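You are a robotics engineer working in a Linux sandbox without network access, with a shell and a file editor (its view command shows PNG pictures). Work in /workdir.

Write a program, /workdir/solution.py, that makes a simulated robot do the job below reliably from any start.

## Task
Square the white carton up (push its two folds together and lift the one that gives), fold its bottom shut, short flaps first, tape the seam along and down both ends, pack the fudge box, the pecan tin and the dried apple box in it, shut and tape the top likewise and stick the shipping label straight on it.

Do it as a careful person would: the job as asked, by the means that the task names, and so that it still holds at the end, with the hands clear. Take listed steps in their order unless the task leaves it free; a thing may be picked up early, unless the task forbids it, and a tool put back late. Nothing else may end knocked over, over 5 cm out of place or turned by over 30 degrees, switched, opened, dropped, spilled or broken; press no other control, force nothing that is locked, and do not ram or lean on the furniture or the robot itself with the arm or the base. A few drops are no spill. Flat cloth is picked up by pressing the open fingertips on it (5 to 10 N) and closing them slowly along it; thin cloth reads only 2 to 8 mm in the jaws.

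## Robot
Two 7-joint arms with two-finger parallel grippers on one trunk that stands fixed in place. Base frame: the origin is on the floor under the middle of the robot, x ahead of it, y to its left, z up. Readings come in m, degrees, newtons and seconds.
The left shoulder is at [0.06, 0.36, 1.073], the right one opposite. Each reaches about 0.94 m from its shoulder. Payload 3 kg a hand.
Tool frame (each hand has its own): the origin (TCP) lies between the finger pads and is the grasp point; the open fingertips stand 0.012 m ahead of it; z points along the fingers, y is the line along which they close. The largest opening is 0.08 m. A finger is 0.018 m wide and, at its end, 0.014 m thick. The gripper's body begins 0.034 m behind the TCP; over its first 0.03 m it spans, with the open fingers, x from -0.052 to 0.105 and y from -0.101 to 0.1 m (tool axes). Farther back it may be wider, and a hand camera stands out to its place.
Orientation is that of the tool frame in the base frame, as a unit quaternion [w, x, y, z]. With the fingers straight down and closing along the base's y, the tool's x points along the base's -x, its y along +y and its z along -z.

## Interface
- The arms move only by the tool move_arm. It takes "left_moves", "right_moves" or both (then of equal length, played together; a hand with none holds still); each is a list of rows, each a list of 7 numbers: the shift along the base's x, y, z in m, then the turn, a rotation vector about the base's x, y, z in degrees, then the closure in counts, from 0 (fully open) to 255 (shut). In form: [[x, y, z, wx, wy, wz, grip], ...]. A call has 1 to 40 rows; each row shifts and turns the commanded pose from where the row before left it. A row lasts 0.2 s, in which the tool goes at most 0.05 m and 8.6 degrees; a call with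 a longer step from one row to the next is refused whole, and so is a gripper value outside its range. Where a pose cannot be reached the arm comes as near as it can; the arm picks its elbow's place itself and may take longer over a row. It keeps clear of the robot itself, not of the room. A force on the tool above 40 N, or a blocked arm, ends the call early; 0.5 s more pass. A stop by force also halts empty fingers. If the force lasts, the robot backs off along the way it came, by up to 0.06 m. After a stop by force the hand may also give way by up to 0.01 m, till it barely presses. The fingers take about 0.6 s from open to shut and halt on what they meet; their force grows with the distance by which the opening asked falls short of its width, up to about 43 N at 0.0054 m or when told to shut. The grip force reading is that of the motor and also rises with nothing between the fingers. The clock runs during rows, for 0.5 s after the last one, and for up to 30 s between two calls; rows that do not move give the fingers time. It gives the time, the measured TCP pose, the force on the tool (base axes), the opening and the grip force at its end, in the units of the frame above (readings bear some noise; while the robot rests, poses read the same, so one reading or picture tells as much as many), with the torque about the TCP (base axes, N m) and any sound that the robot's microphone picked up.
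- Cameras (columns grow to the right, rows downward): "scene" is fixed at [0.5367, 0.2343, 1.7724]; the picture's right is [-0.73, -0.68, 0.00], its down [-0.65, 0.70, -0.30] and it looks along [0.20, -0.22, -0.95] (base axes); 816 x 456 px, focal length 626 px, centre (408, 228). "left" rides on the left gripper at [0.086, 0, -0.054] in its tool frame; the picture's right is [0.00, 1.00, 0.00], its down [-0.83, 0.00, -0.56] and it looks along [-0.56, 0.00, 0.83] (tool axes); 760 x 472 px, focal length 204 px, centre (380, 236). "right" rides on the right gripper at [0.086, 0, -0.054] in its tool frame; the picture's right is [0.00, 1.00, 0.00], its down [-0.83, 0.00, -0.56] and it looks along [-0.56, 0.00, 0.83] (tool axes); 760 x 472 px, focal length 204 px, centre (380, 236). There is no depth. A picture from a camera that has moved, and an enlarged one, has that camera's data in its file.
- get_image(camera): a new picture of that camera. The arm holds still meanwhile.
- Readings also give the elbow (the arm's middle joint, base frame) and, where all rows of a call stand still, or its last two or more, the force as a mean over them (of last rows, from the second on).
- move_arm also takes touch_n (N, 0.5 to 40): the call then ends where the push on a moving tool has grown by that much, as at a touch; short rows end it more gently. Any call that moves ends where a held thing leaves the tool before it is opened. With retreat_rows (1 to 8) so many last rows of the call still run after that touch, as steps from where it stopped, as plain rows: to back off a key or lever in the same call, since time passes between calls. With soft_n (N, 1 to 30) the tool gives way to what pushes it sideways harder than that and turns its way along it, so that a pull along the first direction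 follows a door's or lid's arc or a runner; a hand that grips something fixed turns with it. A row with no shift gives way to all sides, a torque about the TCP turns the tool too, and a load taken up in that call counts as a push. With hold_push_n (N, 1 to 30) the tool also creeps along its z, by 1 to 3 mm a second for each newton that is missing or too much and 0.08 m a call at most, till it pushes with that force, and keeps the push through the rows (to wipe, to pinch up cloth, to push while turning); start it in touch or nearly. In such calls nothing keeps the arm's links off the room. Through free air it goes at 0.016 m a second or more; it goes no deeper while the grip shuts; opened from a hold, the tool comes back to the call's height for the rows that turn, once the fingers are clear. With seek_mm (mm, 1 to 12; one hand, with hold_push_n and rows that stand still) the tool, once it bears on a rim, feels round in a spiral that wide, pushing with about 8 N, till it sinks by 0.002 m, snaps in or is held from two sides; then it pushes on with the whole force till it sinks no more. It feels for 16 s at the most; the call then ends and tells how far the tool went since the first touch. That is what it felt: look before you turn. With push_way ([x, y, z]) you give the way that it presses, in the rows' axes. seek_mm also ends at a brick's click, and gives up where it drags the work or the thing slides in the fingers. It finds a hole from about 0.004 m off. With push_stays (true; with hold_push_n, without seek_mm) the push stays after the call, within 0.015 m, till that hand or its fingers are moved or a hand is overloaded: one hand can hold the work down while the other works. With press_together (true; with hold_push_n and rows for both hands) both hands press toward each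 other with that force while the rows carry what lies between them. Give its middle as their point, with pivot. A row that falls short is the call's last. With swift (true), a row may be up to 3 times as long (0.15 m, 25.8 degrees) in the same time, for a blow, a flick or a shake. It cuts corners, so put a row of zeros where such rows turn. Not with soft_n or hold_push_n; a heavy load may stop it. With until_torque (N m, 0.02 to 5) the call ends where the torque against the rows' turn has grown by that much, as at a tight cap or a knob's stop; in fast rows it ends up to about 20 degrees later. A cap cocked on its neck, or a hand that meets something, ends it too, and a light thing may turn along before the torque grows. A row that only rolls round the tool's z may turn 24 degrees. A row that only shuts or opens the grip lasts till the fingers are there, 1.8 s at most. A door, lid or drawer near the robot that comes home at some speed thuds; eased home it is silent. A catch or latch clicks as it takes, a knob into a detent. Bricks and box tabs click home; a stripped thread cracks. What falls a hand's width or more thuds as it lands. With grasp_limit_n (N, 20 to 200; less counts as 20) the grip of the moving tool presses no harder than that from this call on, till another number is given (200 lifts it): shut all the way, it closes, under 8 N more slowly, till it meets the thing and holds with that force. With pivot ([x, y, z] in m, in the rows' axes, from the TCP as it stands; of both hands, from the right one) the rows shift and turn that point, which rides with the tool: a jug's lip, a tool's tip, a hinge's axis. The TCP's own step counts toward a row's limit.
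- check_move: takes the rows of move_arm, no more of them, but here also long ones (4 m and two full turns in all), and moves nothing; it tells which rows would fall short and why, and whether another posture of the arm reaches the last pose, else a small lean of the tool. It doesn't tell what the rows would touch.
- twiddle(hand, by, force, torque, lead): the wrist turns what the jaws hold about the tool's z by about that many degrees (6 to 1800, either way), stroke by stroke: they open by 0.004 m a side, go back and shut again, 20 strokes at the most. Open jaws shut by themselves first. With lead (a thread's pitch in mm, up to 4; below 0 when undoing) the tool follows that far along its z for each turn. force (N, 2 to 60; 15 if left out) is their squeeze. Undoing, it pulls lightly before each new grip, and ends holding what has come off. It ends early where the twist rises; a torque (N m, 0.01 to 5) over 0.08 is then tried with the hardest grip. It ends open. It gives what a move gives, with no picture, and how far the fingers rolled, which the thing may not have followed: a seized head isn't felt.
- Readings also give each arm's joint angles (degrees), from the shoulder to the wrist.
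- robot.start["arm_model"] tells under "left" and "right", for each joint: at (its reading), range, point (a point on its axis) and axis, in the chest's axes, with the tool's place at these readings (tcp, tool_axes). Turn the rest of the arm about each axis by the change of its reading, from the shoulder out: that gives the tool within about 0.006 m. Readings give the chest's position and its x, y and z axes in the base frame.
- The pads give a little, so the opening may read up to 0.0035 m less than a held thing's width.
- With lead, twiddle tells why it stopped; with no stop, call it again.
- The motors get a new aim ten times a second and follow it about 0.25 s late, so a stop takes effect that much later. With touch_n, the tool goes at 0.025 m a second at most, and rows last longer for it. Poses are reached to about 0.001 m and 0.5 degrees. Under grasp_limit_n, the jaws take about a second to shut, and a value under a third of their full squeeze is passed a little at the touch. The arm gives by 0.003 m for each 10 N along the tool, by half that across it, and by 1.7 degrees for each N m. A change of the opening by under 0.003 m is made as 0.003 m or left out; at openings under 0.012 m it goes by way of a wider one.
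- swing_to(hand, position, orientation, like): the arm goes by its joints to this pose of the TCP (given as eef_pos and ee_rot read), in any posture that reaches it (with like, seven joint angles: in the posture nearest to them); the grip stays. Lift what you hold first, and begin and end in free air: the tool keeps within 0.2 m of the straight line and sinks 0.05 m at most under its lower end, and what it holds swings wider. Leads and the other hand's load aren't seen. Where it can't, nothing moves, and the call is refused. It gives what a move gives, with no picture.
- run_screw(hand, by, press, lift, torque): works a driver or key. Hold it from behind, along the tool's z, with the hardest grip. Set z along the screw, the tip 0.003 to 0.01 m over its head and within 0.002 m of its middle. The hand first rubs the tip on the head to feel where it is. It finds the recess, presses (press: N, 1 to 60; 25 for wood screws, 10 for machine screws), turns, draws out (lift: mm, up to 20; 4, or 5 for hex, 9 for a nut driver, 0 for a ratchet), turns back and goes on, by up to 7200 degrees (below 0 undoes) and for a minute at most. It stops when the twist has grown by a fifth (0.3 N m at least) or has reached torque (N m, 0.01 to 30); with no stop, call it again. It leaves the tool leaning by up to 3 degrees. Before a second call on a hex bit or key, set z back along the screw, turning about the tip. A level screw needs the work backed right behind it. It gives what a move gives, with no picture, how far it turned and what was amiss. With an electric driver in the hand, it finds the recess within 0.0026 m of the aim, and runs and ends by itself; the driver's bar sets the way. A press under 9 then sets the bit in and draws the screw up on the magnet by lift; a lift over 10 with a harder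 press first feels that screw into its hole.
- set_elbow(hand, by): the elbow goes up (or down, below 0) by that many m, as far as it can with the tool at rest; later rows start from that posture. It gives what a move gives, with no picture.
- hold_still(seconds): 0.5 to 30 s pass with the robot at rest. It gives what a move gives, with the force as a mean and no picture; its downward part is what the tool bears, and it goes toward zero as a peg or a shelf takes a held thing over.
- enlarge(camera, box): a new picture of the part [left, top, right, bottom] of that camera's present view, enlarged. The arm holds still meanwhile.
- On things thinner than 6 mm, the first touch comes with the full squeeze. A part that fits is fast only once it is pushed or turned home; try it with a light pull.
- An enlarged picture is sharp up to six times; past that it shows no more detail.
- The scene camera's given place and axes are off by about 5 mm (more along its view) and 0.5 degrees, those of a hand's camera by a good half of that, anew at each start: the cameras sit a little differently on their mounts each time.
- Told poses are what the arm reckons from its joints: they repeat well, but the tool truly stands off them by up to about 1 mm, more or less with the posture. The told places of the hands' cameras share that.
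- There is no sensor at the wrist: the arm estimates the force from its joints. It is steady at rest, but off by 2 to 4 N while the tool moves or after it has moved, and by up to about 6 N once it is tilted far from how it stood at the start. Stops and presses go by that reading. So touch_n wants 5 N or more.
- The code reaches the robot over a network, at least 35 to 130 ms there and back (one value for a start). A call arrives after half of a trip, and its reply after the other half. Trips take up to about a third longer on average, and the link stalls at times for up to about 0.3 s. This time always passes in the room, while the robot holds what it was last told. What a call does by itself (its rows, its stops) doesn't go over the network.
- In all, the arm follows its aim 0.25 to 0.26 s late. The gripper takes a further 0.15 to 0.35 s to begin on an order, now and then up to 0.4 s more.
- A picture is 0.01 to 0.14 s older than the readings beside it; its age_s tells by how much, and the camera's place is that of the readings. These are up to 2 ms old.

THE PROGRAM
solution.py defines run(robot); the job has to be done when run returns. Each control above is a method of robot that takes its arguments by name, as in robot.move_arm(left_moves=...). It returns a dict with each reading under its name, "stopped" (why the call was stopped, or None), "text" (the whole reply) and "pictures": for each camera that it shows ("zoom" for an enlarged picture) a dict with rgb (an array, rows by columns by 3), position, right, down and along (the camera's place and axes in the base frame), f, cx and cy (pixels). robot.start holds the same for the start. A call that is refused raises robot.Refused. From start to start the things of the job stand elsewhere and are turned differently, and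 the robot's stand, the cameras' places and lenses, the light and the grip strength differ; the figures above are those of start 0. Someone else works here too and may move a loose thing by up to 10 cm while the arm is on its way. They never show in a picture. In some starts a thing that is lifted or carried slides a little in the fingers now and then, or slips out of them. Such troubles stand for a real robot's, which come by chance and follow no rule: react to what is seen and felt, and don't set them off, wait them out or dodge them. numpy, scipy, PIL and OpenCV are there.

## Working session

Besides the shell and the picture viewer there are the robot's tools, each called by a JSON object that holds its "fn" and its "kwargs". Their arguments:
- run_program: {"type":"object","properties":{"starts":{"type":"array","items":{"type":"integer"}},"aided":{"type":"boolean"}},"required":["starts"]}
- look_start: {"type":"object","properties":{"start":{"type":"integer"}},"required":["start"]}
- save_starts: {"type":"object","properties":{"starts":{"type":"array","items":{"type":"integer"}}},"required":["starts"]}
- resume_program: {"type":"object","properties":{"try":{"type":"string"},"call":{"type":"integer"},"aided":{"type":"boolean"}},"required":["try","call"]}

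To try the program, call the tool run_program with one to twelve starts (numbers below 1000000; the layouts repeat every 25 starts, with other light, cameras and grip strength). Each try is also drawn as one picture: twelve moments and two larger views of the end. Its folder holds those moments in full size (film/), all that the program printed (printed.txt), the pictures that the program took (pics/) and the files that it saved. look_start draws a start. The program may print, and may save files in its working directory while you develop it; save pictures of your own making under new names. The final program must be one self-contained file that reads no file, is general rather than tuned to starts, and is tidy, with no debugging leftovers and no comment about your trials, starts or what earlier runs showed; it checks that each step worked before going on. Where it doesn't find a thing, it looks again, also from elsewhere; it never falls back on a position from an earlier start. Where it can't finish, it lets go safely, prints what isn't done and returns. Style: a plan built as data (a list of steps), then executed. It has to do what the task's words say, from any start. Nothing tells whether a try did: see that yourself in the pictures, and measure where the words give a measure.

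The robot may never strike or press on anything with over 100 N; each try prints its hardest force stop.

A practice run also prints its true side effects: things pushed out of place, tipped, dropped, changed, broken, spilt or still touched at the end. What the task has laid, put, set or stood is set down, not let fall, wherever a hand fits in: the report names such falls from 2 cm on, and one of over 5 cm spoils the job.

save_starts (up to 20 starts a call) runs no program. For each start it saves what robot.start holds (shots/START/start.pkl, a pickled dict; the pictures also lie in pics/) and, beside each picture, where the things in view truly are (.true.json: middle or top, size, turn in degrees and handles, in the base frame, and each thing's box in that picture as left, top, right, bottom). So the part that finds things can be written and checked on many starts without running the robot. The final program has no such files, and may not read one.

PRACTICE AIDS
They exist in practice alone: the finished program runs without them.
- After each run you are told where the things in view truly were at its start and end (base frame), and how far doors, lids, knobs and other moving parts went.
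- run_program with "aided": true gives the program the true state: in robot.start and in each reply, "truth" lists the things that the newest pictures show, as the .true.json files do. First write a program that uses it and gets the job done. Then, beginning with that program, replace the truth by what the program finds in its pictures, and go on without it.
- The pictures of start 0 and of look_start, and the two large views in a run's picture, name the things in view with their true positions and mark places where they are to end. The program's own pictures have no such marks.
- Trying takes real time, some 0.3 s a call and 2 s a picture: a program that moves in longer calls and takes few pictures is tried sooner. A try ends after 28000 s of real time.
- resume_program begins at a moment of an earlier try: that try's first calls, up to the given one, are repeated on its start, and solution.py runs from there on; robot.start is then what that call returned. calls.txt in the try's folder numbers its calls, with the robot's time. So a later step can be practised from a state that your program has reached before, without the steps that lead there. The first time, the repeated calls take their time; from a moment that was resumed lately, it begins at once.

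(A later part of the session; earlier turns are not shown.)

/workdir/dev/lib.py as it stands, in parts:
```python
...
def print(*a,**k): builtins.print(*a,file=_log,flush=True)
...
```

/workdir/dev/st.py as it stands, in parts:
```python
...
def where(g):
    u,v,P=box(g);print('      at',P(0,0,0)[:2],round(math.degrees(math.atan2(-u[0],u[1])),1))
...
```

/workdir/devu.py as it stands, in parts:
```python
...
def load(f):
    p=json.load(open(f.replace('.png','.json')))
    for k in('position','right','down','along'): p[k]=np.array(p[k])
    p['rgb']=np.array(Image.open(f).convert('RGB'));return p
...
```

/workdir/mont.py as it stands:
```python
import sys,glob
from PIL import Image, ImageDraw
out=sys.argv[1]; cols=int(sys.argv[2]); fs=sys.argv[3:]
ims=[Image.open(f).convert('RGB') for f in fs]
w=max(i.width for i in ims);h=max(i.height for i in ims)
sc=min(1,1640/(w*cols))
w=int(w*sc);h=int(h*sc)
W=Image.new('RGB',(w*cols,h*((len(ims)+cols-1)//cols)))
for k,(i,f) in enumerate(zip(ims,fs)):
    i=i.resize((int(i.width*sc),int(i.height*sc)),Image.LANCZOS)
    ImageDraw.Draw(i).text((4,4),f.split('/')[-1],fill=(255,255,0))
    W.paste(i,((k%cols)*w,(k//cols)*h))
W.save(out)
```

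View /workdir/v/a.png

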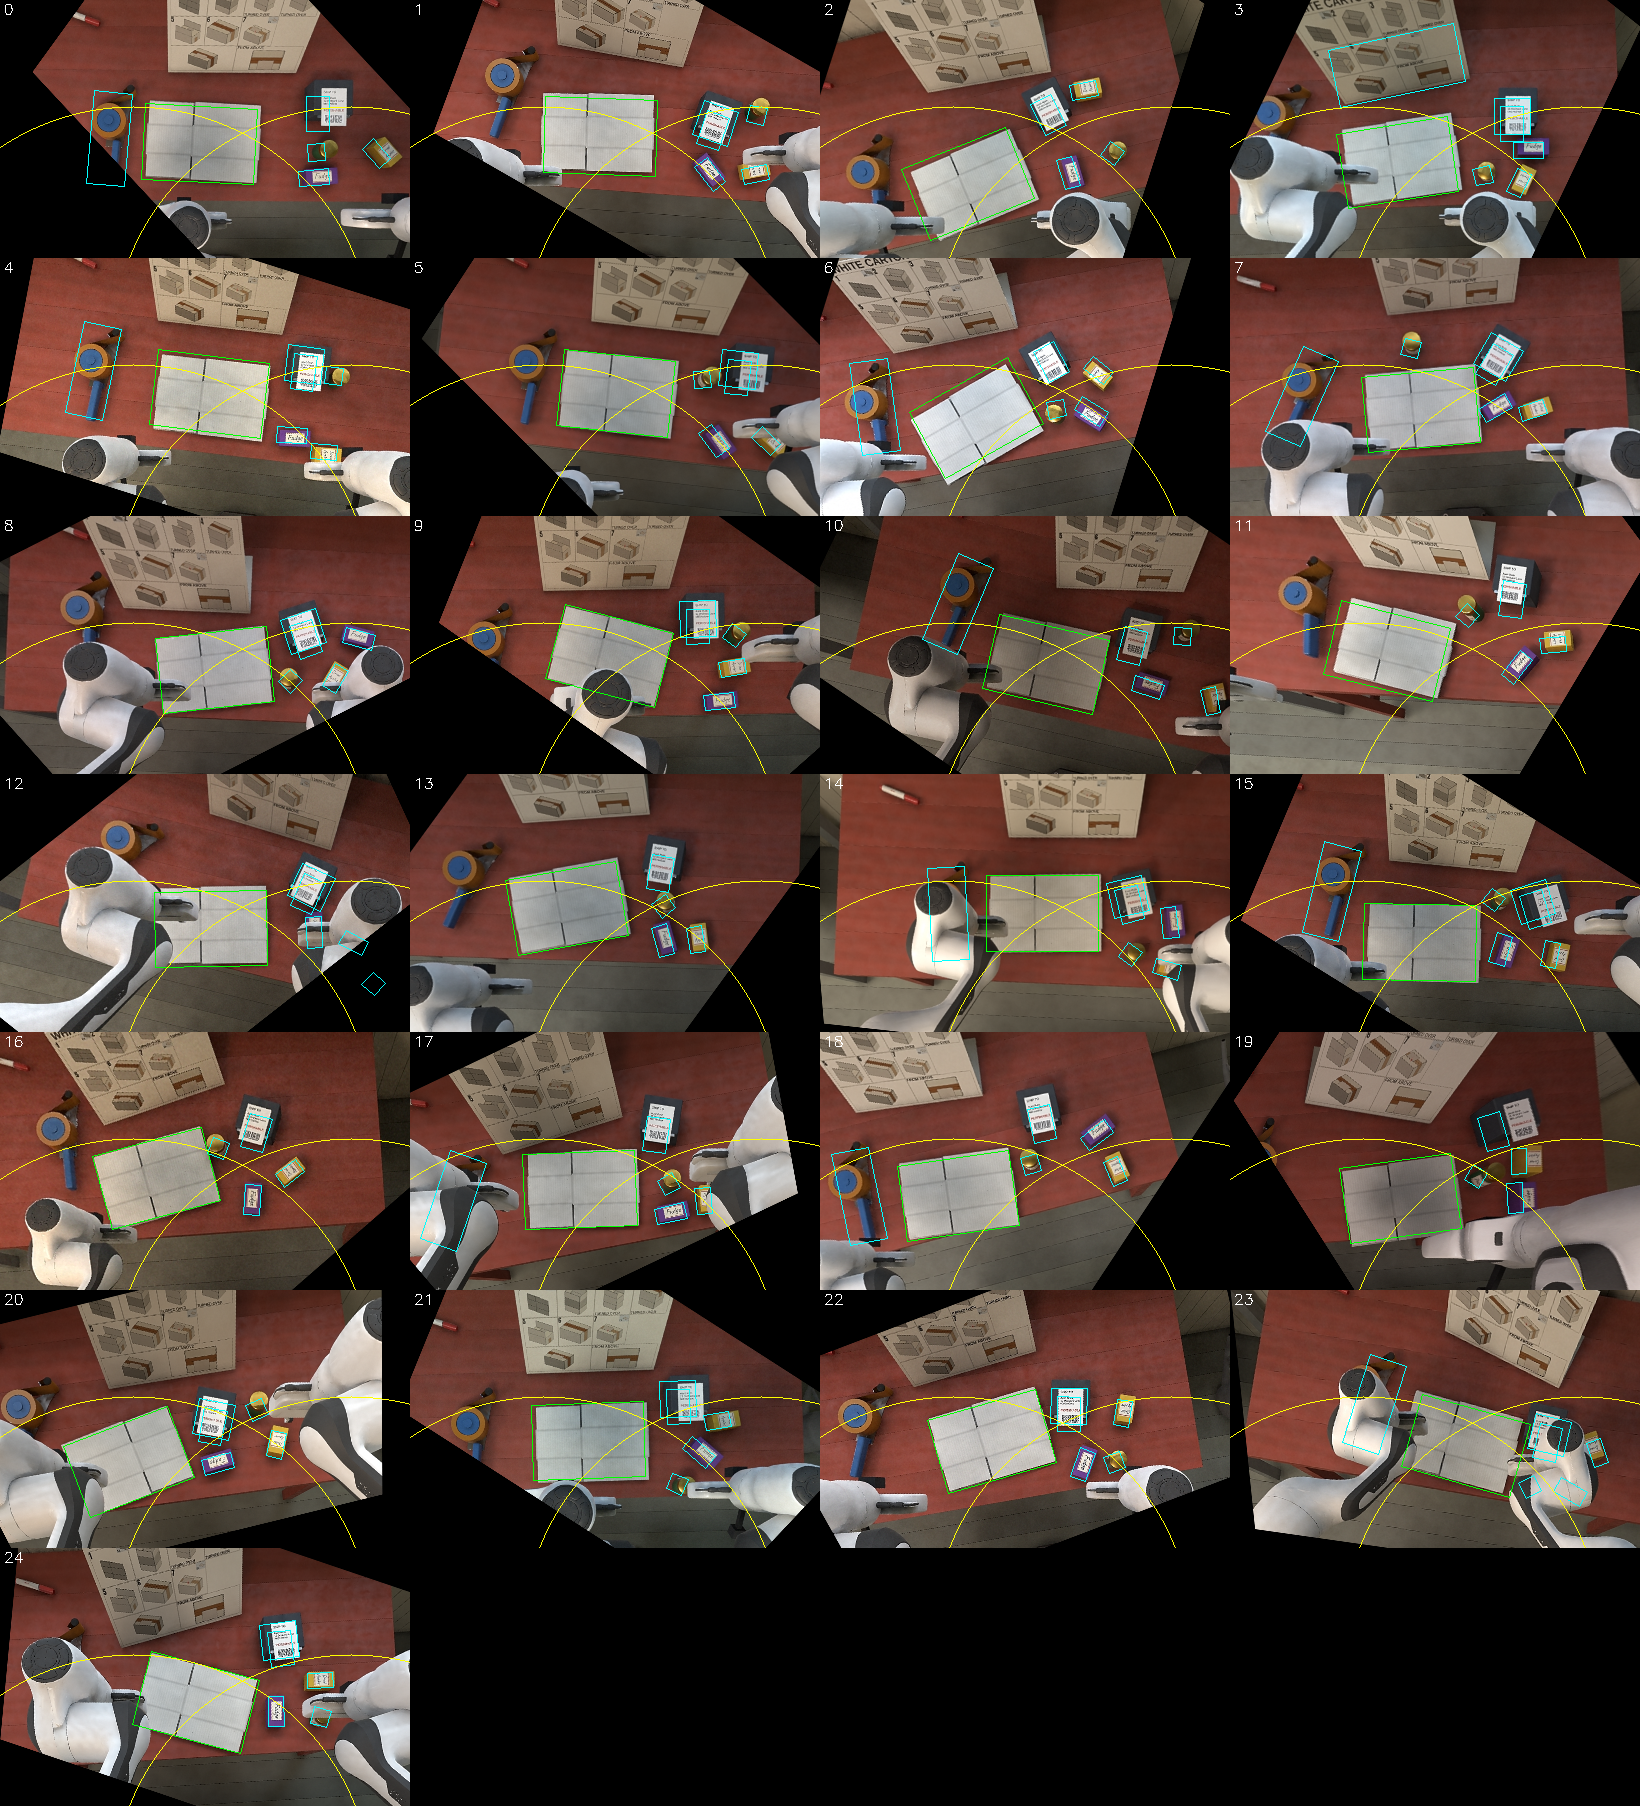

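```bash
cd /workdir && cut -c1-150 runs/050_start37/log.txt | head -50; python3 -c "
import json
for s in (3,4):
  for c in ('scene',):
    d=json.load(open(f'shots/{s}/pics/000_{c}.true.json'))
    for t in d['things']:
        if t['name'] in('label feeder','leaflet','shipping label','blue tape gun'): print({k:v for k,v in t.items() if k!='box'})
"; cat runs/010_start37/log.txt | cut -c1-170; python3 mont.py v/a.png 2 shots/3/pics/000_right.png shots/10/pics/000_left.png shots/19/pics/000_right.png shots/14/pics/000_left.png
```

```text
[441s] pressed: backB=90 backT=90 backwall=92 frontB=90 frontT=90 leftB=90 leftT=90 leftwall=88 rightB=90 rightT=90 rightwall=88 | in None | FL [ 1.6 
      at [0.6955 0.1235] 1.3
0.0221 [ 2.4 -1.8  2.1]
{'name': 'blue tape gun', 'centre': [0.921, 0.412, 1.064], 'size': [0.307, 0.125, 0.058], 'yaw': -44.0, 'tilt': 3, 'foot_top_z': [1.026, 1.102], 'hand
[-84.1 -12.8  72.6 126.1 109.4  35.  -68.9]
[-89.6 -31.1 100.6 123.7 142.6  27.2 -76.8] [ 1.7 -0.2 16.1]
z 0.023 [ 0.3 -0.5  0.4] [ 0.1   0.02 -0.06] [ 1.7 -0.2 16.5] ''
z 0.021 [0.6 0.1 0.2] [-0.07  0.01 -0.03] [ 1.8 -0.1 16.8] ''
z 0.019 [ 0.3 -0.3  0.5] [0.05 0.09 0.05] [ 1.7 -0.2 16.3] ''
z 0.017 [ 0.3 -0.4  0.7] [-0.04  0.07  0.06] [ 1.8 -0.2 16.8] ''
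z 0.015 [ 0.4 -0.5  0.7] [-0.06  0.06 -0.03] [ 1.7 -0.2 16.6] ''
z 0.013 [ 0.3 -0.3  0.8] [0.   0.15 0.08] [ 1.7 -0.2 17.1] ''
z 0.011 [ 0.9 -0.1  5.2] [-0.43  0.06  0.05] [ 1.7 -0.2 16.4] ''
z 0.009 [0.7 0.1 8.4] [-0.73  0.05 -0.04] [ 1.8 -0.3 16.4] ''
edge [ 1.  -1.5  4.5] [-0.6  -0.04 -0.03] [ 1.7 -1.  15.6] ''
      at [0.6955 0.1235] 1.3
corner [-0.1  7.   7.6] [-0.44  0.16 -0.62] [ 1.4 -1.4 15.3] ''
      at [0.6955 0.1235] 1.3
wall 15 [ 0.3 17.  17.6] [-1.19 -0.06 -0.29] [ 1.6 -1.5 15.7] ''
      at [0.6955 0.1235] 1.3
wall 45 [1.1 2.8 0.8] [ 0.25  0.08 -0.26] [ 0.5 -0.7 16.6] ''
      at [0.696  0.1215] 1.0
[-135.5  -40.2  120.9  131.8  144.3   76.6  -70.7]
lam 50 [ 0.8  1.5 -0.5] [ 0.13  0.07 -0.14] [ 0.7 -0.5 16.4] ''
lam 42 [ 0.   1.8 -0.1] [-0.1   0.06 -0.33] [ 0.  -0.8 16.6] ''
lam 35 [-0.2  3.3 -1.1] [ 0.21 -0.08 -0.19] [ 0.  -0.5 17. ] ''
lam 28 [-0.3  2.3 -1.7] [ 0.2  -0.13  0.11] [ 0.  -0.6 15.8] ''
away [ 1.2  0.  -0.7] [-0.21 -0.09 -0.05] [-0.1 -0.5 16.3] ''
      at [0.696  0.1215] 1.0
[-98.  -23.8  82.8 126.9 113.1  40.3 -74.7]
{'name': 'blue tape gun', 'centre': [0.922, 0.41, 1.064], 'size': [0.307, 0.125, 0.058], 'yaw': -44.0, 'tilt': 3, 'foot_top_z': [1.027, 1.101], 'handl
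[506s] taped: backB=90 backT=90 backwall=93 frontT=90 leftB=90 leftT=90 leftwall=87 rightB=90 rightT=90 rightwall=87 | in None | FL [ 2.7 -3.7  0.4] F
[ 73.3  70.2 -53.2 111.1  37.2  -3.4 -47.6] [-34.4  78.3  54.5 140.6 158.4 112.7 -61.1]
[-3.1  0.2  0.9]
[-4.8 -1.5  9.8] 0.0047 {'name': 'shipping label', 'centre': [0.803, -0.216, 0.817], 'size': [0.076, 0.114, 0.0], 'yaw': -115.0, 'tilt': 0, 'foot_top_
{'name': 'shipping label', 'centre': [0.701, -0.167, 0.934], 'size': [0.076, 0.114, 0.0], 'yaw': -114.0, 'tilt': 49, 'foot_top_z': [0.892, 0.975]} [ 0
[   0.8   33.1   27.8   99.    57.5   43.8 -200.4]
{'name': 'shipping label', 'centre': [0.671, 0.073, 0.936], 'size': [0.076, 0.114, 0.0], 'yaw': 2.0, 'tilt': 47, 'foot_top_z': [0.897, 0.976]} [0.6722
{'name': 'shipping label', 'centre': [0.79, -0.132, 0.815], 'size': [0.076, 0.114, 0.0], 'yaw': -90.0, 'tilt': 0, 'foot_top_z': [0.814, 0.816]}
{'name': 'label feeder', 'centre': [0.816, -0.132, 0.777], 'size': [0.12, 0.118, 0.075], 'yaw': -90.0, 'tilt': 0, 'foot_top_z': [0.74, 0.815]}
{'name': 'leaflet', 'centre': [0.983, 0.249, 0.873], 'size': [0.42, 0.193, 0.265], 'yaw': -78.0, 'tilt': 0, 'foot_top_z': [0.74, 1.005]}
{'name': 'shipping label', 'centre': [0.822, -0.202, 0.815], 'size': [0.076, 0.114, 0.0], 'yaw': -97.0, 'tilt': 0, 'foot_top_z': [0.814, 0.816]}
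{'name': 'label feeder', 'centre': [0.848, -0.205, 0.777], 'size': [0.12, 0.118, 0.075], 'yaw': -97.0, 'tilt': 0, 'foot_top_z': [0.74, 0.815]}
{'name': 'blue tape gun', 'centre': [0.826, 0.491, 0.769], 'size': [0.307, 0.125, 0.058], 'yaw': -12.0, 'tilt': 0, 'foot_top_z': [0.74, 0.798], 'handles': [[0.731, 0.493, 0.769]]}
near wall 2.0 in [0.643, 0.178, 0.818] FL [2.1 2.5 4.9] FR [-0.5 -0.5 -0.1] eL [0.4 2.7 1.2] eR [-0.8 -0.3  0.1]
push 0.006 wall 2.0 in [0.643, 0.178, 0.818] FL [ 1.9 10.   5.5] FR [-0.1 -9.3  0. ] eL [1.  5.5 1. ] eR [ 1.1 -5.8  0.6]
   lift wall 2.0 in [0.643, 0.18, 0.822] FL [1.7 9.9 5.6] FR [-0.7 -8.7 -1.1] eL [1.1 5.4 1. ] eR [ 1.3 -5.4  0.3]
push 0.008 wall 2.0 in [0.643, 0.178, 0.818] FL [ 1.9 11.8  5.6] FR [ -0.9 -12.    2.8] eL [0.3 7.1 1.2] eR [ 1.3 -7.7  1.7]
   lift wall 6.0 in [0.643, 0.178, 0.818] FL [ 1.7 12.   4.9] FR [  0.2 -11.5  -1.5] eL [0.5 7.2 1.2] eR [ 1.3 -7.1  0. ]
th10 wall 9.2 in [0.643, 0.178, 0.818] FL [ 1.8 12.4  5. ] FR [  0.2 -14.2  -0.7] eL [0.5 6.7 1.2] eR [ 1.4 -7.5  0. ]
th16 wall 12.5 in [0.643, 0.179, 0.82] FL [1.8 7.1 5.9] FR [ 0.  -8.7 -1.6] eL [0.6 4.  1.3] eR [ 0.7 -5.   0.1]
th25 wall 17.6 in [0.643, 0.184, 0.823] FL [0.7 5.2 6.7] FR [ 0.  -9.  -0.5] eL [1.1 4.4 2.9] eR [ 0.9 -4.3  1.1]
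th40 wall 38.9 in [0.644, 0.177, 0.818] FL [0.2 8.7 5.2] FR [-0.3 -7.8 -0.1] eL [1.1 5.  3. ] eR [ 1.2 -3.3  1.8]
th55 wall 54.0 in [0.643, 0.176, 0.818] FL [2.4 4.3 2.1] FR [-0.6 -7.1  2.1] eL [0.4 3.7 0.9] eR [ 1.7 -2.1  3. ]
th70 wall 68.8 in [0.643, 0.177, 0.818] FL [1.  2.6 2.5] FR [ 0.2 -5.5  5.4] eL [0.3 2.4 1.1] eR [ 1.3 -1.9  4. ]
th80 wall 78.6 in [0.643, 0.177, 0.818] FL [ 1.6 -0.7  1.4] FR [-0.9 -4.2  6.7] eL [-0.1  0.6  0.4] eR [ 1.6 -1.4  5. ]
th90 wall 89.2 in [0.643, 0.177, 0.818] FL [ 2.3 -1.6  1.9] FR [-0.5 -3.1  8.3] eL [-0.3  0.3  0.7] eR [ 1.2 -0.   6.3]
back 3cm wall 74.4 in [0.643, 0.186, 0.818] FL [ 2.8 -2.1  2.2] FR [-0.4 -0.7 -1. ] eL [0.  0.1 0.6] eR [-0.5  0.1  0.6]
back 6cm wall 31.5 in [0.643, 0.189, 0.818] FL [ 2.8 -3.   1.8] FR [ 0.8 -0.2 -0.9] eL [-0.1 -0.3  0.2] eR [-0.4 -0.2  0.1]
released wall 31.5 in [0.643, 0.189, 0.818] FL [ 2.7 -3.2  1.8] FR [ 0.2  0.1 -1. ] eL [ 0.  -0.3  0.1] eR [-0.3  0.7  0.1]
5s wall 31.5 in [0.643, 0.189, 0.818] FL [ 2.9 -3.1  1.6] FR [-0.5 -0.2 -1.2] eL [ 0.  -0.3  0.2] eR [-0.1  0.7  0. ]
```

View /workdir/v/a.png

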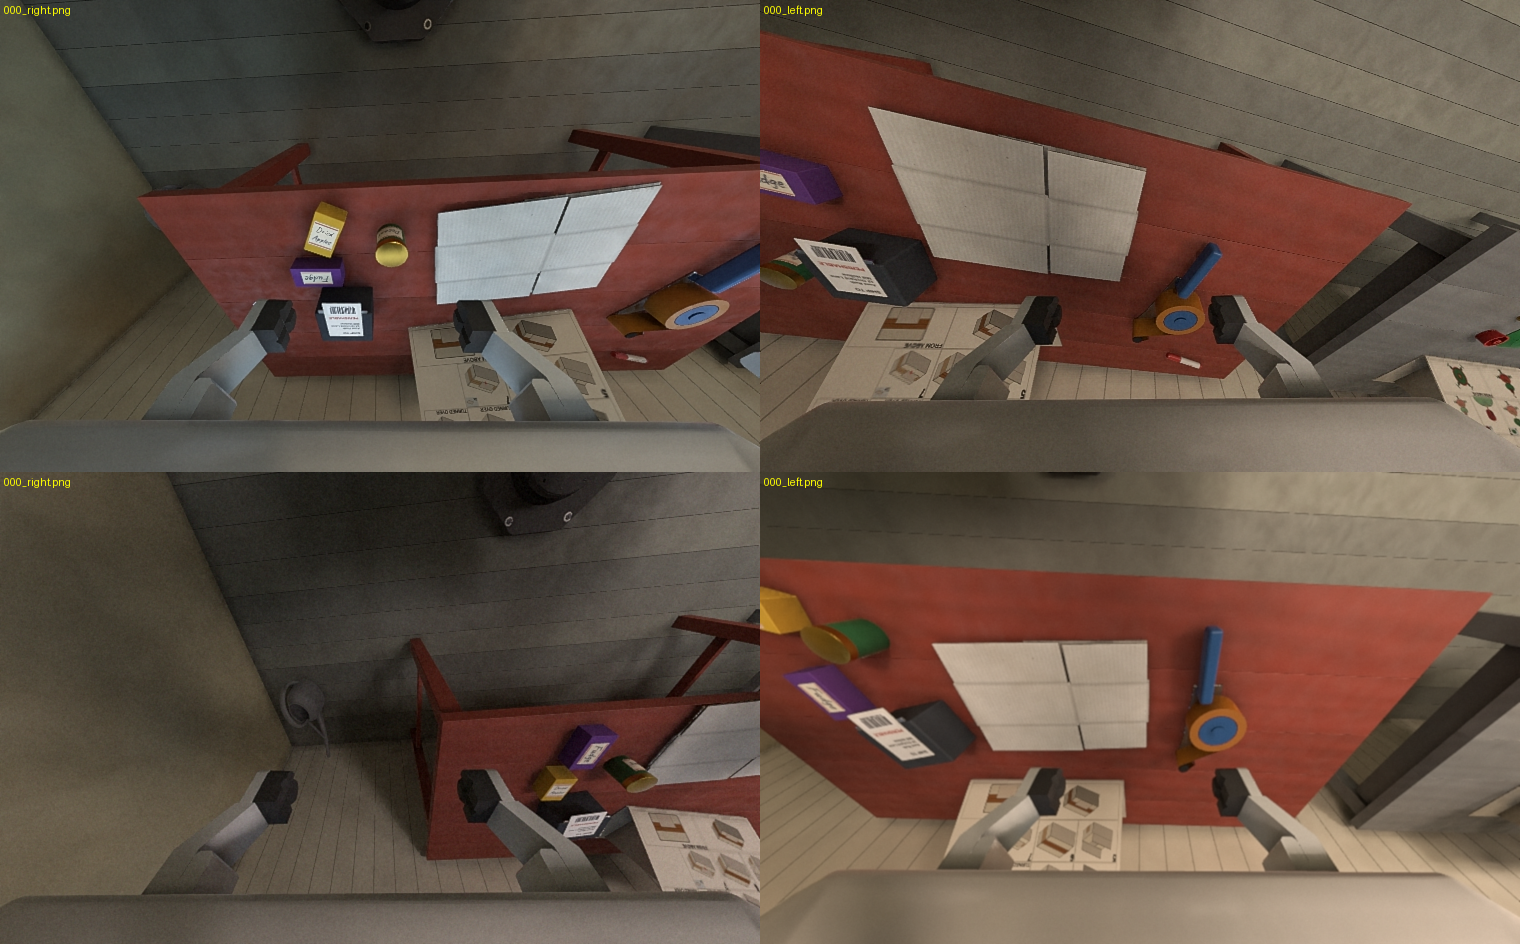

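```bash
cd /workdir && f(){ sed -e 's/backwall=[0-9]* //; s/rightwall=[0-9]* //; s/| in None //; s/| in ([^)]*) //' $1 | cut -c1-175; }; echo 030; f runs/030_start37/log.txt | grep -v "^    " | sed 's/[a-z]*T=-\?[0-9]* //g'; for r in 033 034; do echo $r; f runs/${r}_start37/log.txt | sed 's/[a-z]*T=-\?[0-9]* //g' | head -26; done; echo 049; f runs/049_start37/log.txt | sed 's/[a-z]*B=-\?[0-9]* //g' | tail -19
```

```text
030
[-48.9  37.   36.7 128.1  71.3  54.7  26.6]
[33s] ready: backB=0 frontB=0 leftB=0 leftwall=89 rightB=0 | FL [ 3.1 -0.6  0.1] FR [-0.8 -1.5 16.5]
[36s] fold 30: backB=0 frontB=0 leftB=25 leftwall=89 rightB=0 | FL [ 0.7  6.5 -0.5] FR [-3.3 -6.2 17.3]
[37s] fold 60: backB=0 frontB=0 leftB=57 leftwall=89 rightB=0 | FL [0.3 5.  1. ] FR [-1.8 -5.4 17. ]
[39s] fold 90: backB=0 frontB=0 leftB=87 leftwall=89 rightB=0 | FL [-1.4  3.  -0.3] FR [-2.2 -3.6 17.5]
[41s] fold 105: backB=0 frontB=0 leftB=99 leftwall=89 rightB=0 | FL [-2.5  3.2 -1.3] FR [-2.5 -4.7 17.6]
[42s] fold 120: backB=-1 frontB=0 leftB=106 leftwall=87 rightB=0 | FL [-7.3  7.3  1.8] FR [ 2.4 -7.3 15.7]
[44s] fold 135: backB=-2 frontB=0 leftB=106 leftwall=87 rightB=0 | FL [-15.9   7.8   8.6] FR [ 7.7 -6.9 15. ]
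[48s] free: backB=-1 leftB=59 leftwall=88 rightB=0 | FL [ 1.8 -1.8  0.6] FR [ 5.  -1.5 15.1]
[52s] right off: backB=-1 leftB=58 leftwall=87 rightB=0 | FL [ 1.6 -1.5  0.2] FR [ 0.7 -0.1 -1. ]
033
[71s] left down: backB=-1 frontB=-1 leftB=110 leftwall=87 rightB=1 | FL [ 2.7 -4.2  9.5] FR [ 0.9 -1.3 -2.4]
      at [0.677  0.1165] -1.0
[76s] right down: backB=-0 frontB=-1 leftB=107 leftwall=87 rightB=108 | FL [ 3.  -0.2  4.4] FR [0.9 1.6 7. ]
      at [0.6815 0.127 ] 1.8
[ -8.   39.6  35.3  77.9 -14.   85.4  29.1]
[84s] left holds: backB=-1 frontB=-1 leftB=91 leftwall=87 rightB=108 | FL [1.5 0.2 4.8] FR [-0.2  0.9  1.3]
      at [0.681 0.118] 2.0
[89s] near pinched: backB=-1 frontB=-0 leftB=91 leftwall=87 rightB=91 | FL [ 1.5 -0.2  5.5] FR [ 1.8 -0.1 -2.5]
0.0034 36.1 [-32.5  50.9  62.7 112.7  70.2  42.1  40.7]
      at [0.681 0.118] 2.0
[92s] near 40: backB=-1 frontB=39 leftB=92 leftwall=87 rightB=91 | FL [ 2.1 -0.5  5. ] FR [ 1.6 -2.2 -0.9]
      at [0.681 0.118] 2.0
[93s] left up: backB=-1 frontB=39 leftB=88 leftwall=87 rightB=83 | FL [1.  0.4 0.6] FR [ 2.2 -0.8  0.1]
[95s] near 75: backB=-1 frontB=69 leftB=89 leftwall=88 rightB=88 | FL [1.3 0.  1.3] FR [ 0.5 -1.6  9.6]
      at [0.6845 0.118 ] 1.8
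[102s] far pinched: backB=-0 frontB=69 leftB=89 leftwall=88 rightB=88 | FL [ 4.3 -0.7  1. ] FR [ 0.3 -2.2  9.6]
0.0034 [-36.4  54.5  44.1  87.4  55.5  68.6  55.7]
      at [0.6845 0.1185] 1.8
[106s] far 75: backB=70 frontB=69 leftB=89 leftwall=88 rightB=89 | FL [ 6.4 -0.8  5.6] FR [-0.6 -1.8  9. ]
      at [0.684  0.1185] 2.1
[110s] free: backB=34 frontB=40 leftB=88 leftwall=88 rightB=88 | FL [ 4.6 -2.7  0.6] FR [ 1.8 -1.2 -1.8]
      at [0.684 0.118] 1.5
[115s] right holds: backB=84 frontB=60 leftB=89 leftwall=87 rightB=90 | FL [ 4.7 -0.7  0. ] FR [-0.3 -1.  15.9]
      at [0.716 0.119] 2.6
034
[120s] holds: backB=90 frontB=90 leftB=90 leftwall=87 rightB=90 | FL [ 4.3 -1.7  0. ] FR [ 1.8 -1.3  7.9]
      at [0.6755 0.118 ] 0.8
{'name': 'blue tape gun', 'centre': [0.921, 0.409, 0.769], 'size': [0.307, 0.125, 0.058], 'yaw': -44.0, 'tilt': 0, 'foot_top_z': [0.74, 0.798], 'handles': [[0.842, 0.462, 0.76
[-6.1 50.1 -8.1 81.2 57.  41.2 83.6]
0.0221 36.0
{'name': 'blue tape gun', 'centre': [0.927, 0.404, 1.072], 'size': [0.307, 0.125, 0.058], 'yaw': -44.0, 'tilt': 6, 'foot_top_z': [1.028, 1.116], 'handles': [[0.848, 0.456, 1.0
[-70.8 -14.6  87.2 125.  -18.3   1.1  47.7]
[144s] ready: backB=90 frontB=90 leftB=90 leftwall=87 rightB=90 | FL [2.  9.6 1. ] FR [ 2.3 -4.7  6.2]
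      at [0.6775 0.118 ] 0.8
{'name': 'blue tape gun', 'centre': [0.674, 0.093, 1.118], 'size': [0.307, 0.125, 0.058], 'yaw': -119.0, 'tilt': 85, 'foot_top_z': [0.954, 1.281], 'handles': [[0.683, 0.126, 1
       [-0.1446,  0.9858, -0.086 ],
       [-0.8134, -0.1679, -0.557 ]]))
049
{'name': 'dried apple box', 'centre': [0.692, 0.123, 0.799], 'size': [0.05, 0.085, 0.04], 'yaw': -87.0, 'tilt': 0, 'foot_top_z': [0.779, 0.819]}
[389s] both down: backT=-27 frontT=-28 leftT=107 leftwall=87 rightT=103 | FL [ 2.  -2.1  6.5] FR [0.9 1.3 5.3]
      at [0.6945 0.124 ] 2.3
[ 43.3  47.7 -37.8  76.9  31.2  83.3   4.2]
[398s] left holds: backT=-26 frontT=-28 leftT=107 leftwall=87 rightT=89 | FL [0.2 1.4 6.3] FR [1.6 1.2 4.8]
      at [0.6945 0.124 ] 2.3
[404s] near pinched: backT=-26 frontT=-28 leftT=90 leftwall=87 rightT=90 | FL [ 0.1 -0.3  4.5] FR [ 2.6 -0.1  0.9]
[407s] near 40: backT=-26 frontT=40 leftT=90 leftwall=87 rightT=90 | FL [ 1.3 -1.   3.7] FR [ 1.2 -1.9  1. ]
      at [0.694 0.124] 2.0
[411s] near 75: backT=-26 frontT=70 leftT=89 leftwall=87 rightT=88 | FL [ 1.6 -1.7  0.1] FR [-1.5 -4.1  8.5]
      at [0.6965 0.1255] 1.8
[ 19.9  60.9  -5.8  73.6  87.8  91.1 117.5]
0.0034 [  7.8  65.4 -23.3  59.7  89.4  99.5  80.5]
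[422s] far 75: backT=70 frontT=70 leftT=89 leftwall=87 rightT=89 | FL [4.2 0.4 7.5] FR [0.8 1.  5.6]
      at [0.696  0.1265] 2.6
[428s] free: backT=34 frontT=40 leftT=88 leftwall=87 rightT=88 | FL [ 1.7 -1.6 -0.3] FR [ 2.8  0.5 -2.7]
      at [0.697 0.126] 1.5
[437s] holds: backT=89 frontT=90 leftT=90 leftwall=87 rightT=90 | FL [ 1.1 -2.   0. ] FR [ 1.6 -1.1  6.4]
      at [0.6955 0.1255] 0.8
```

```bash
mkdir -p /workdir/src && cd /workdir && cat > src/a_base.py <<'EOF'
"""Square up a flat carton, shut and tape its bottom, pack it, shut and tape its top and label it.

Lengths are in metres and angles in degrees. Heights count from the table top. Each thing has its
own frame (a Place); in the carton's, x runs across it away from the robot and y along it to the left.
"""
import math
from collections import namedtuple

import cv2
import numpy as np
from scipy.spatial.transform import Rotation

X, Y, Z = np.eye(3)
LEFT, RIGHT = 1, -1
HANDS = (LEFT, RIGHT)
NAME = {LEFT: "left", RIGHT: "right"}
TABLE_TOP = 0.74 * Z


class Trouble(Exception):
    """A step did not go as it should."""


# ---------------------------------------------------------------- geometry

def cos(angle):
    return math.cos(math.radians(angle))


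def sin(angle):
    return math.sin(math.radians(angle))


def wrap(angle, period=360):
    return (angle + period / 2) % period - period / 2


def vec(*values):
    return np.array(values, float)


def unit(v):
    return v / np.linalg.norm(v)


def rot(axis, angle):
    return cv2.Rodrigues(axis * math.radians(angle))[0]


def rotvec(R):
    return Rotation.from_matrix(R).as_rotvec(degrees=True)


def sweep(start, end, step):
    """Evenly spaced values from start to end, at most step apart."""
    return np.linspace(start, end, math.ceil(abs(end - start) / step) + 1)


def lean(side, angle):
    """Tool axes of a hand that leans out to that side from upright, its camera on the inside."""
    along = -Z * cos(angle) - side * Y * sin(angle)
    camera = Z * sin(angle) - side * Y * cos(angle)
    return np.column_stack([camera, np.cross(along, camera), along])


def reaching(angle):
    """Tool axes of a hand that points along x by that angle from straight down, its camera ahead."""
    return rot(Z, -90) @ lean(RIGHT, angle)


def block(xs, ys, zs):
    return np.array([(x, y, z) for x in xs for y in ys for z in zs], float)


def drum(x, y, radius, zs):
    return np.array([(x + radius * cos(a), y + radius * sin(a), z) for a in range(0, 360, 20) for z in zs])


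class Pose(namedtuple("Pose", "p R w")):
    """A hand's position, axes and jaw opening."""

    def moved(self, shift):
        return Pose(self.p + shift, self.R, self.w)

    def turned(self, R):
        return Pose(R @ self.p, R @ self.R, self.w)

    def backed(self, distance):
        return self.moved(-distance * self.R[:, 2])

    def jaws(self, opening):
        return Pose(self.p, self.R, opening)


class Place(namedtuple("Place", "x y yaw")):
    """A frame that lies on the table."""

    def point(self, p):
        return np.asarray(p) @ rot(Z, self.yaw).T + (self.x, self.y, 0)

    def local(self, p):
        return (np.asarray(p) - (self.x, self.y, 0)) @ rot(Z, self.yaw)

    def pose(self, pose):
        return pose.turned(rot(Z, self.yaw)).moved((self.x, self.y, 0))

    def shifted(self, x, y, turn=0):
        return Place(*self.point((x, y, 0))[:2], self.yaw + turn)

    def toward(self, other, part):
        return Place(*(a + (b - a) * part for a, b in zip(self, other)))

    def distance(self, other):
        return math.hypot(self[0] - other[0], self[1] - other[1])


BASE = Place(0, 0, 0)


# ---------------------------------------------------------------- the robot

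TIP, PAD, FINGER, OPEN = 0.0115, 0.009, 0.014, 0.08
HAND_BODY = [
    ((-0.022, 0.022), (-0.103, 0.103), (-0.11, -0.037)),
    ((-0.052, -0.028), (-0.016, 0.016), (-0.083, -0.048)),
    ((0.072, 0.112), (-0.016, 0.016), (-0.088, -0.052)),
    ((-0.042, 0.042), (-0.042, 0.042), (-0.29, -0.11)),
]


def finger_blocks(opening):
    half = opening / 2
    return [((-PAD, PAD), (side * (half + inner), side * (half + outer)), zs) for side in (1, -1)
            for inner, outer, zs in ((0, FINGER, (-0.008, TIP)), (0.005, 0.025, (-0.04, -0.02)))]


def tip_at(point, R, edge, opening):
    """The pose that puts the line x = edge of the fingertips at the point."""
    return Pose(point - R @ vec(edge, 0, TIP), R, opening)


class Arm:
    """An arm's kinematics."""

    def __init__(self, model, chest, chest_axes):
        turn = np.array(chest_axes, float).T
        self.zero = np.array(model["at"], float)
        self.low, self.high = np.array(model["range"], float).T + ((2,), (-2,))
        self.points = np.array(model["point"]) @ turn.T + chest
        self.axes = np.array([unit(turn @ axis) for axis in model["axis"]])
        self.tcp = turn @ model["tcp"] + chest
        self.tool = Rotation.from_matrix(turn @ np.array(model["tool_axes"]).T).as_matrix()
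        self.shoulder = self.points[0]

    def forward(self, joints):
        """The tool's position and axes, and each joint's point and axis."""
        R, shift = np.eye(3), np.zeros(3)
        points, axes = np.empty((2, 7, 3))
        for i, angle in enumerate(joints - self.zero):
            points[i], axes[i] = R @ self.points[i] + shift, R @ self.axes[i]
            R = R @ rot(self.axes[i], angle)
            shift = points[i] - R @ self.points[i]
        return R @ self.tcp + shift, R @ self.tool, points, axes

    def solve(self, pose, joints, rounds=25, keep_elbow=False):
        """Joint angles near the given ones that reach the pose, and by how much they miss it."""
        joints = np.array(joints, float)
        for _ in range(rounds):
            p, R, points, axes = self.forward(joints)
            error = np.r_[pose.p - p, 0.3 * cv2.Rodrigues(pose.R @ R.T)[0].ravel()]
            miss = np.linalg.norm(error)
            if miss < 3e-4:
                break
            error *= min(1, 0.08 / miss)
            jacobian = np.vstack([np.cross(axes, p - points).T, 0.3 * axes.T])
            jacobian[:, 2] *= not keep_elbow
            for _ in range(2):
                change = jacobian.T @ np.linalg.solve(jacobian @ jacobian.T + 4e-4 * np.eye(6), error)
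                stuck = np.where(change < 0, joints <= self.low, joints >= self.high)
                if not stuck.any():
                    break
                jacobian[:, stuck] = 0
            joints = np.clip(joints + np.degrees(change), self.low, self.high)
        return joints, miss

    def follow(self, poses, joints):
        """The joint angles after tracking the poses, and the worst miss on the way."""
        worst = 0
        for pose in poses:
            joints, miss = self.solve(pose, joints)
            worst = max(worst, miss)
        return joints, worst

    def slack(self, pose):
        """How much farther the arm could stretch at this pose."""
        to_shoulder = (self.shoulder - pose.backed(0.21).p) @ pose.R
        return 0.718 - math.hypot(math.hypot(*to_shoulder[:2]) - 0.088, to_shoulder[2])


def between(start, end, long_way):
    """Poses that tip the tool over by the shortest way and roll it the short or the long way round."""
    axis = np.cross(start.R[:, 2], end.R[:, 2])
    tilt = math.degrees(math.atan2(np.linalg.norm(axis), start.R[:, 2] @ end.R[:, 2]))
    axis = unit(axis) if tilt > 1e-3 else X
    roll = rotvec((rot(axis, tilt) @ start.R).T @ end.R)[2]
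    roll -= 360 * np.sign(roll) * long_way
    count = int(max(np.linalg.norm(end.p - start.p) / 0.045, math.hypot(tilt, roll) / 8.3)) + 1
    return [Pose(start.p + (end.p - start.p) * part, rot(axis, tilt * part) @ start.R @ rot(Z, roll * part), end.w)
            for part in np.arange(1, count + 1) / count]


class Rig:
    """The robot's controls, in terms of poses."""

    def __init__(self, robot):
        self.robot, self.reading = robot, robot.start
        chest = np.array(robot.start["chest position"]) - TABLE_TOP
        self.arms = {h: Arm(robot.start["arm_model"][NAME[h]], chest, robot.start["chest axes"]) for h in HANDS}
        self.aim = {h: self.pose(h) for h in HANDS}

    def read(self, hand, key):
        return np.array(self.reading[f"{NAME[hand]}_{key}"], float)

    def pose(self, hand):
        R = Rotation.from_quat(np.roll(self.read(hand, "ee_rot"), -1)).as_matrix()
        return Pose(self.read(hand, "eef_pos") - TABLE_TOP, R, self.opening(hand))

    def opening(self, hand):
        return float(self.read(hand, "gripper_width"))

    def joints(self, hand):
        return self.read(hand, "joint angles")

    def force(self, hand):
        return self.read(hand, "force")

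    def give(self, hand):
        """How far the hand is held off its aim."""
        return self.pose(hand).p - self.aim[hand].p

    def resync(self, hands):
        for hand in hands:
            self.aim[hand] = self.pose(hand).jaws(self.aim[hand].w)

    def move(self, place, paths, step=0.04, turn=8, **options):
        """Take each hand in straight lines through its poses, which are given in the place's frame."""
        rows = {hand: [] for hand in paths}
        for i in range(max(map(len, paths.values()))):
            legs = {}
            for hand, path in paths.items():
                start, end = self.aim[hand], place.pose(path[min(i, len(path) - 1)])
                legs[hand], self.aim[hand] = np.r_[end.p - start.p, rotvec(end.R @ start.R.T)], end
            count = max(math.ceil(max(np.linalg.norm(leg[:3]) / step, np.linalg.norm(leg[3:]) / turn, 1) - 1e-6)
                        for leg in legs.values())
            for hand, leg in legs.items():
                closure = float(np.clip(255 * (1 - self.aim[hand].w / OPEN), 0, 255))
                rows[hand] += [(leg / count).tolist() + [closure]] * count
        for first in range(0, max(map(len, rows.values())), 40):
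            moves = {f"{NAME[hand]}_moves": rows[hand][first:first + 40] for hand in paths}
            self.reading = self.robot.move_arm(**moves, **options)
            if self.reading["stopped"]:
                self.resync(HANDS)
                raise Trouble(f"a move was stopped ({self.reading['stopped']})")
        short = [hand for hand in paths if np.linalg.norm(self.give(hand)) > 0.025]
        if short:
            self.resync(short)
            raise Trouble(f"the {NAME[short[0]]} hand fell short of its aim")

    def route(self, hand, poses):
        """Poses on a way through the given ones that suits the joints, and the worst miss on it."""
        start, joints, path, worst = self.aim[hand], self.joints(hand), [], 0
        for end in poses:
            choices = []
            for long_way in (0, 1):
                part = between(start, end, long_way)
                reached, miss = self.arms[hand].follow(part, joints)
                cost = 1000 * miss + 2 * long_way + 0.3 * max(0, abs(reached[6] + 45) - 150)
                choices.append((cost, part, reached, miss))
                if cost < 2:
                    break
            _, part, joints, miss = min(choices, key=lambda choice: choice[0])
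            start, path, worst = end, path + part, max(worst, miss)
        return path, worst

    def fly(self, place, paths):
        """Go fast through free air."""
        routes = {hand: self.route(hand, [place.pose(pose) for pose in path])[0] for hand, path in paths.items()}
        self.move(BASE, routes, 0.049, 8.5)

    def swing(self, hand, pose, like):
        """Change to the posture nearest to the given joint angles."""
        orientation = np.roll(Rotation.from_matrix(pose.R).as_quat(), 1)
        self.reading = self.robot.swing_to(hand=NAME[hand], position=(pose.p + TABLE_TOP).tolist(),
                                           orientation=orientation.tolist(), like=list(map(float, like)))
        if self.reading["stopped"]:
            self.resync(HANDS)
            raise Trouble(f"a swing was stopped ({self.reading['stopped']})")
        self.aim[hand] = pose.jaws(self.aim[hand].w)

    def shift(self, hand, by, step=0.04):
        self.move(BASE, {hand: [self.aim[hand].moved(by)]}, step)

    def grip(self, hands, opening, **options):
        self.move(BASE, {hand: [self.aim[hand].jaws(opening)] for hand in hands}, **options)

    def solids(self, camera):
        """The parts of the robot that may stand in a camera's view."""
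        parts = []
        for hand in HANDS:
            pose, joints = self.pose(hand), self.arms[hand].forward(self.joints(hand))[2]
            fingers = [block(*sides) for sides in finger_blocks(pose.w)]
            near = [np.vstack(fingers[:2]), np.vstack(fingers[2:])]
            if camera != NAME[hand]:
                near += [block(*sides) for sides in HAND_BODY]
                bulk = block(*[(-0.06, 0.06)] * 3)
                parts.append(np.vstack([joints[3] + bulk, joints[5] + bulk]))
            parts += [points @ pose.R.T + pose.p for points in near]
        return parts

    def view(self, camera):
        return View(self.robot.get_image(camera=camera)["pictures"][camera], self.solids(camera), camera != "scene")
EOF
cat > v/col.py <<'EOF'
exec(open('src/a_base.py').read())
import pickle,json,os
from PIL import Image
def proj(p,P):
    d=P+TABLE_TOP-np.array(p['position']);z=d@np.array(p['along'])
    return np.stack([p['cx']+p['f']*(d@np.array(p['right']))/z,p['cy']+p['f']*(d@np.array(p['down']))/z],-1),z
im=np.zeros((800,800,3),np.uint8);rng=np.random.default_rng(0);st={}
for s in sorted(map(int,os.listdir('shots'))):
    S=pickle.load(open(f'shots/{s}/start.pkl','rb'))
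    for c in('left','right'):
        p=S['pictures'][c];rgb=cv2.GaussianBlur(p['rgb'].astype('f4'),(0,0),.8)+4;a=np.log(rgb[...,0]/rgb[...,1]);b=np.log(rgb[...,2]/rgb[...,1])
        for t in json.load(open(f'shots/{s}/pics/000_{c}.true.json'))['things']:
            L=[]
            n=t['name']
            if n in('fudge box','dried apple box','pecan tin','blue tape gun'):
                pl=Place(*t['centre'][:2],t['yaw']);z=t['size']
                if 'box' in n: L=[(n,pl.point(block((z[0]*-.4,z[0]*.4),(z[1]*-.4,z[1]*.4),(0.005,z[2]-.003))),(200,0,255) if 'fu' in n else (255,255,0))]
                elif 'tin' in n: L=[('lid',pl.point(drum(0,0,.02,[.062])),(255,160,160)),('side',pl.point(drum(0,0,.02,[.01])),(0,255,0))]
                else:
                    pl=Place(*t['handles'][0][:2],t['yaw']);L=[('handle',pl.point(block((-.05,.05),(-.005,.005),(.02,.04))),(0,100,255)),('roll',pl.point(drum(.123,.0256,.048,[.058])),(255,128,0))]
            if n=='white carton inside':
                pl=Place(*t['top'][:2],t['yaw']+90).shifted(.044,-.075);L=[('carton',pl.point(block((-.1,.1),(-.16,.02),[.008])),(255,255,255)),('table',pl.point(block((.135,.15),(-.1,.1),[0])),(255,0,0))]
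            for k,P,col in L:
                uv,z=proj(p,P)
                if z.min()<.05 or uv[:,1].max()>290: continue
                m=np.zeros(a.shape,np.uint8);cv2.fillConvexPoly(m,cv2.convexHull(uv.astype('i4')),1);i=np.argwhere(m)
                if len(i)<20: continue
                st.setdefault(k,[]).append((np.median(a[m>0]),np.median(b[m>0]),np.median(rgb.max(2)[m>0])))
                for y,x in i[rng.integers(len(i),size=120)]: cv2.circle(im,(int(400+a[y,x]*180),int(300-b[y,x]*180)),1,col,-1)
for k in np.arange(-2.5,2.1,.5): cv2.line(im,(int(400+k*180),0),(int(400+k*180),800),(90,90,90) if k else (200,200,200));cv2.line(im,(0,int(300-k*180)),(800,int(300-k*180)),(90,90,90) if k else (200,200,200))
Image.fromarray(im).save('v/a.png')
for k,v in st.items(): v=np.array(v);print(k,len(v),np.percentile(v,[0,10,50,90,100],axis=0).T.round(2).tolist())
EOF
python3 - < v/col.py
```

```text
fudge box 59 [[0.11, 0.15, 0.41, 0.52, 0.59], [-0.8, 0.09, 0.55, 0.68, 0.86], [68.56, 85.95, 124.07, 157.36, 214.6]]
side 46 [[-0.82, -0.55, 0.03, 0.23, 0.3], [-0.9, -0.77, -0.52, -0.16, 0.0], [37.67, 45.66, 68.43, 121.23, 245.61]]
handle 16 [[-0.41, -0.4, -0.32, -0.2, -0.16], [0.32, 0.36, 0.39, 0.44, 0.45], [37.57, 47.46, 75.71, 130.21, 146.24]]
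carton 49 [[-0.26, -0.04, 0.01, 0.07, 0.11], [-0.14, -0.11, -0.03, 0.01, 0.15], [107.18, 138.25, 175.22, 211.14, 248.63]]
lid 36 [[-0.06, 0.11, 0.16, 0.25, 0.34], [-1.01, -0.97, -0.7, -0.61, -0.53], [68.82, 78.01, 114.94, 188.64, 214.37]]
dried apple box 51 [[0.03, 0.12, 0.21, 0.33, 0.38], [-1.12, -1.06, -0.84, -0.17, -0.07], [93.87, 125.2, 163.18, 203.92, 240.88]]
table 39 [[-0.04, 0.06, 0.41, 0.64, 0.68], [-0.2, -0.16, -0.07, -0.01, 0.11], [63.13, 85.68, 113.91, 168.48, 203.06]]
roll 6 [[-0.12, -0.1, 0.04, 0.13, 0.18], [0.06, 0.08, 0.16, 0.21, 0.23], [99.66, 108.88, 120.3, 157.43, 166.78]]
```

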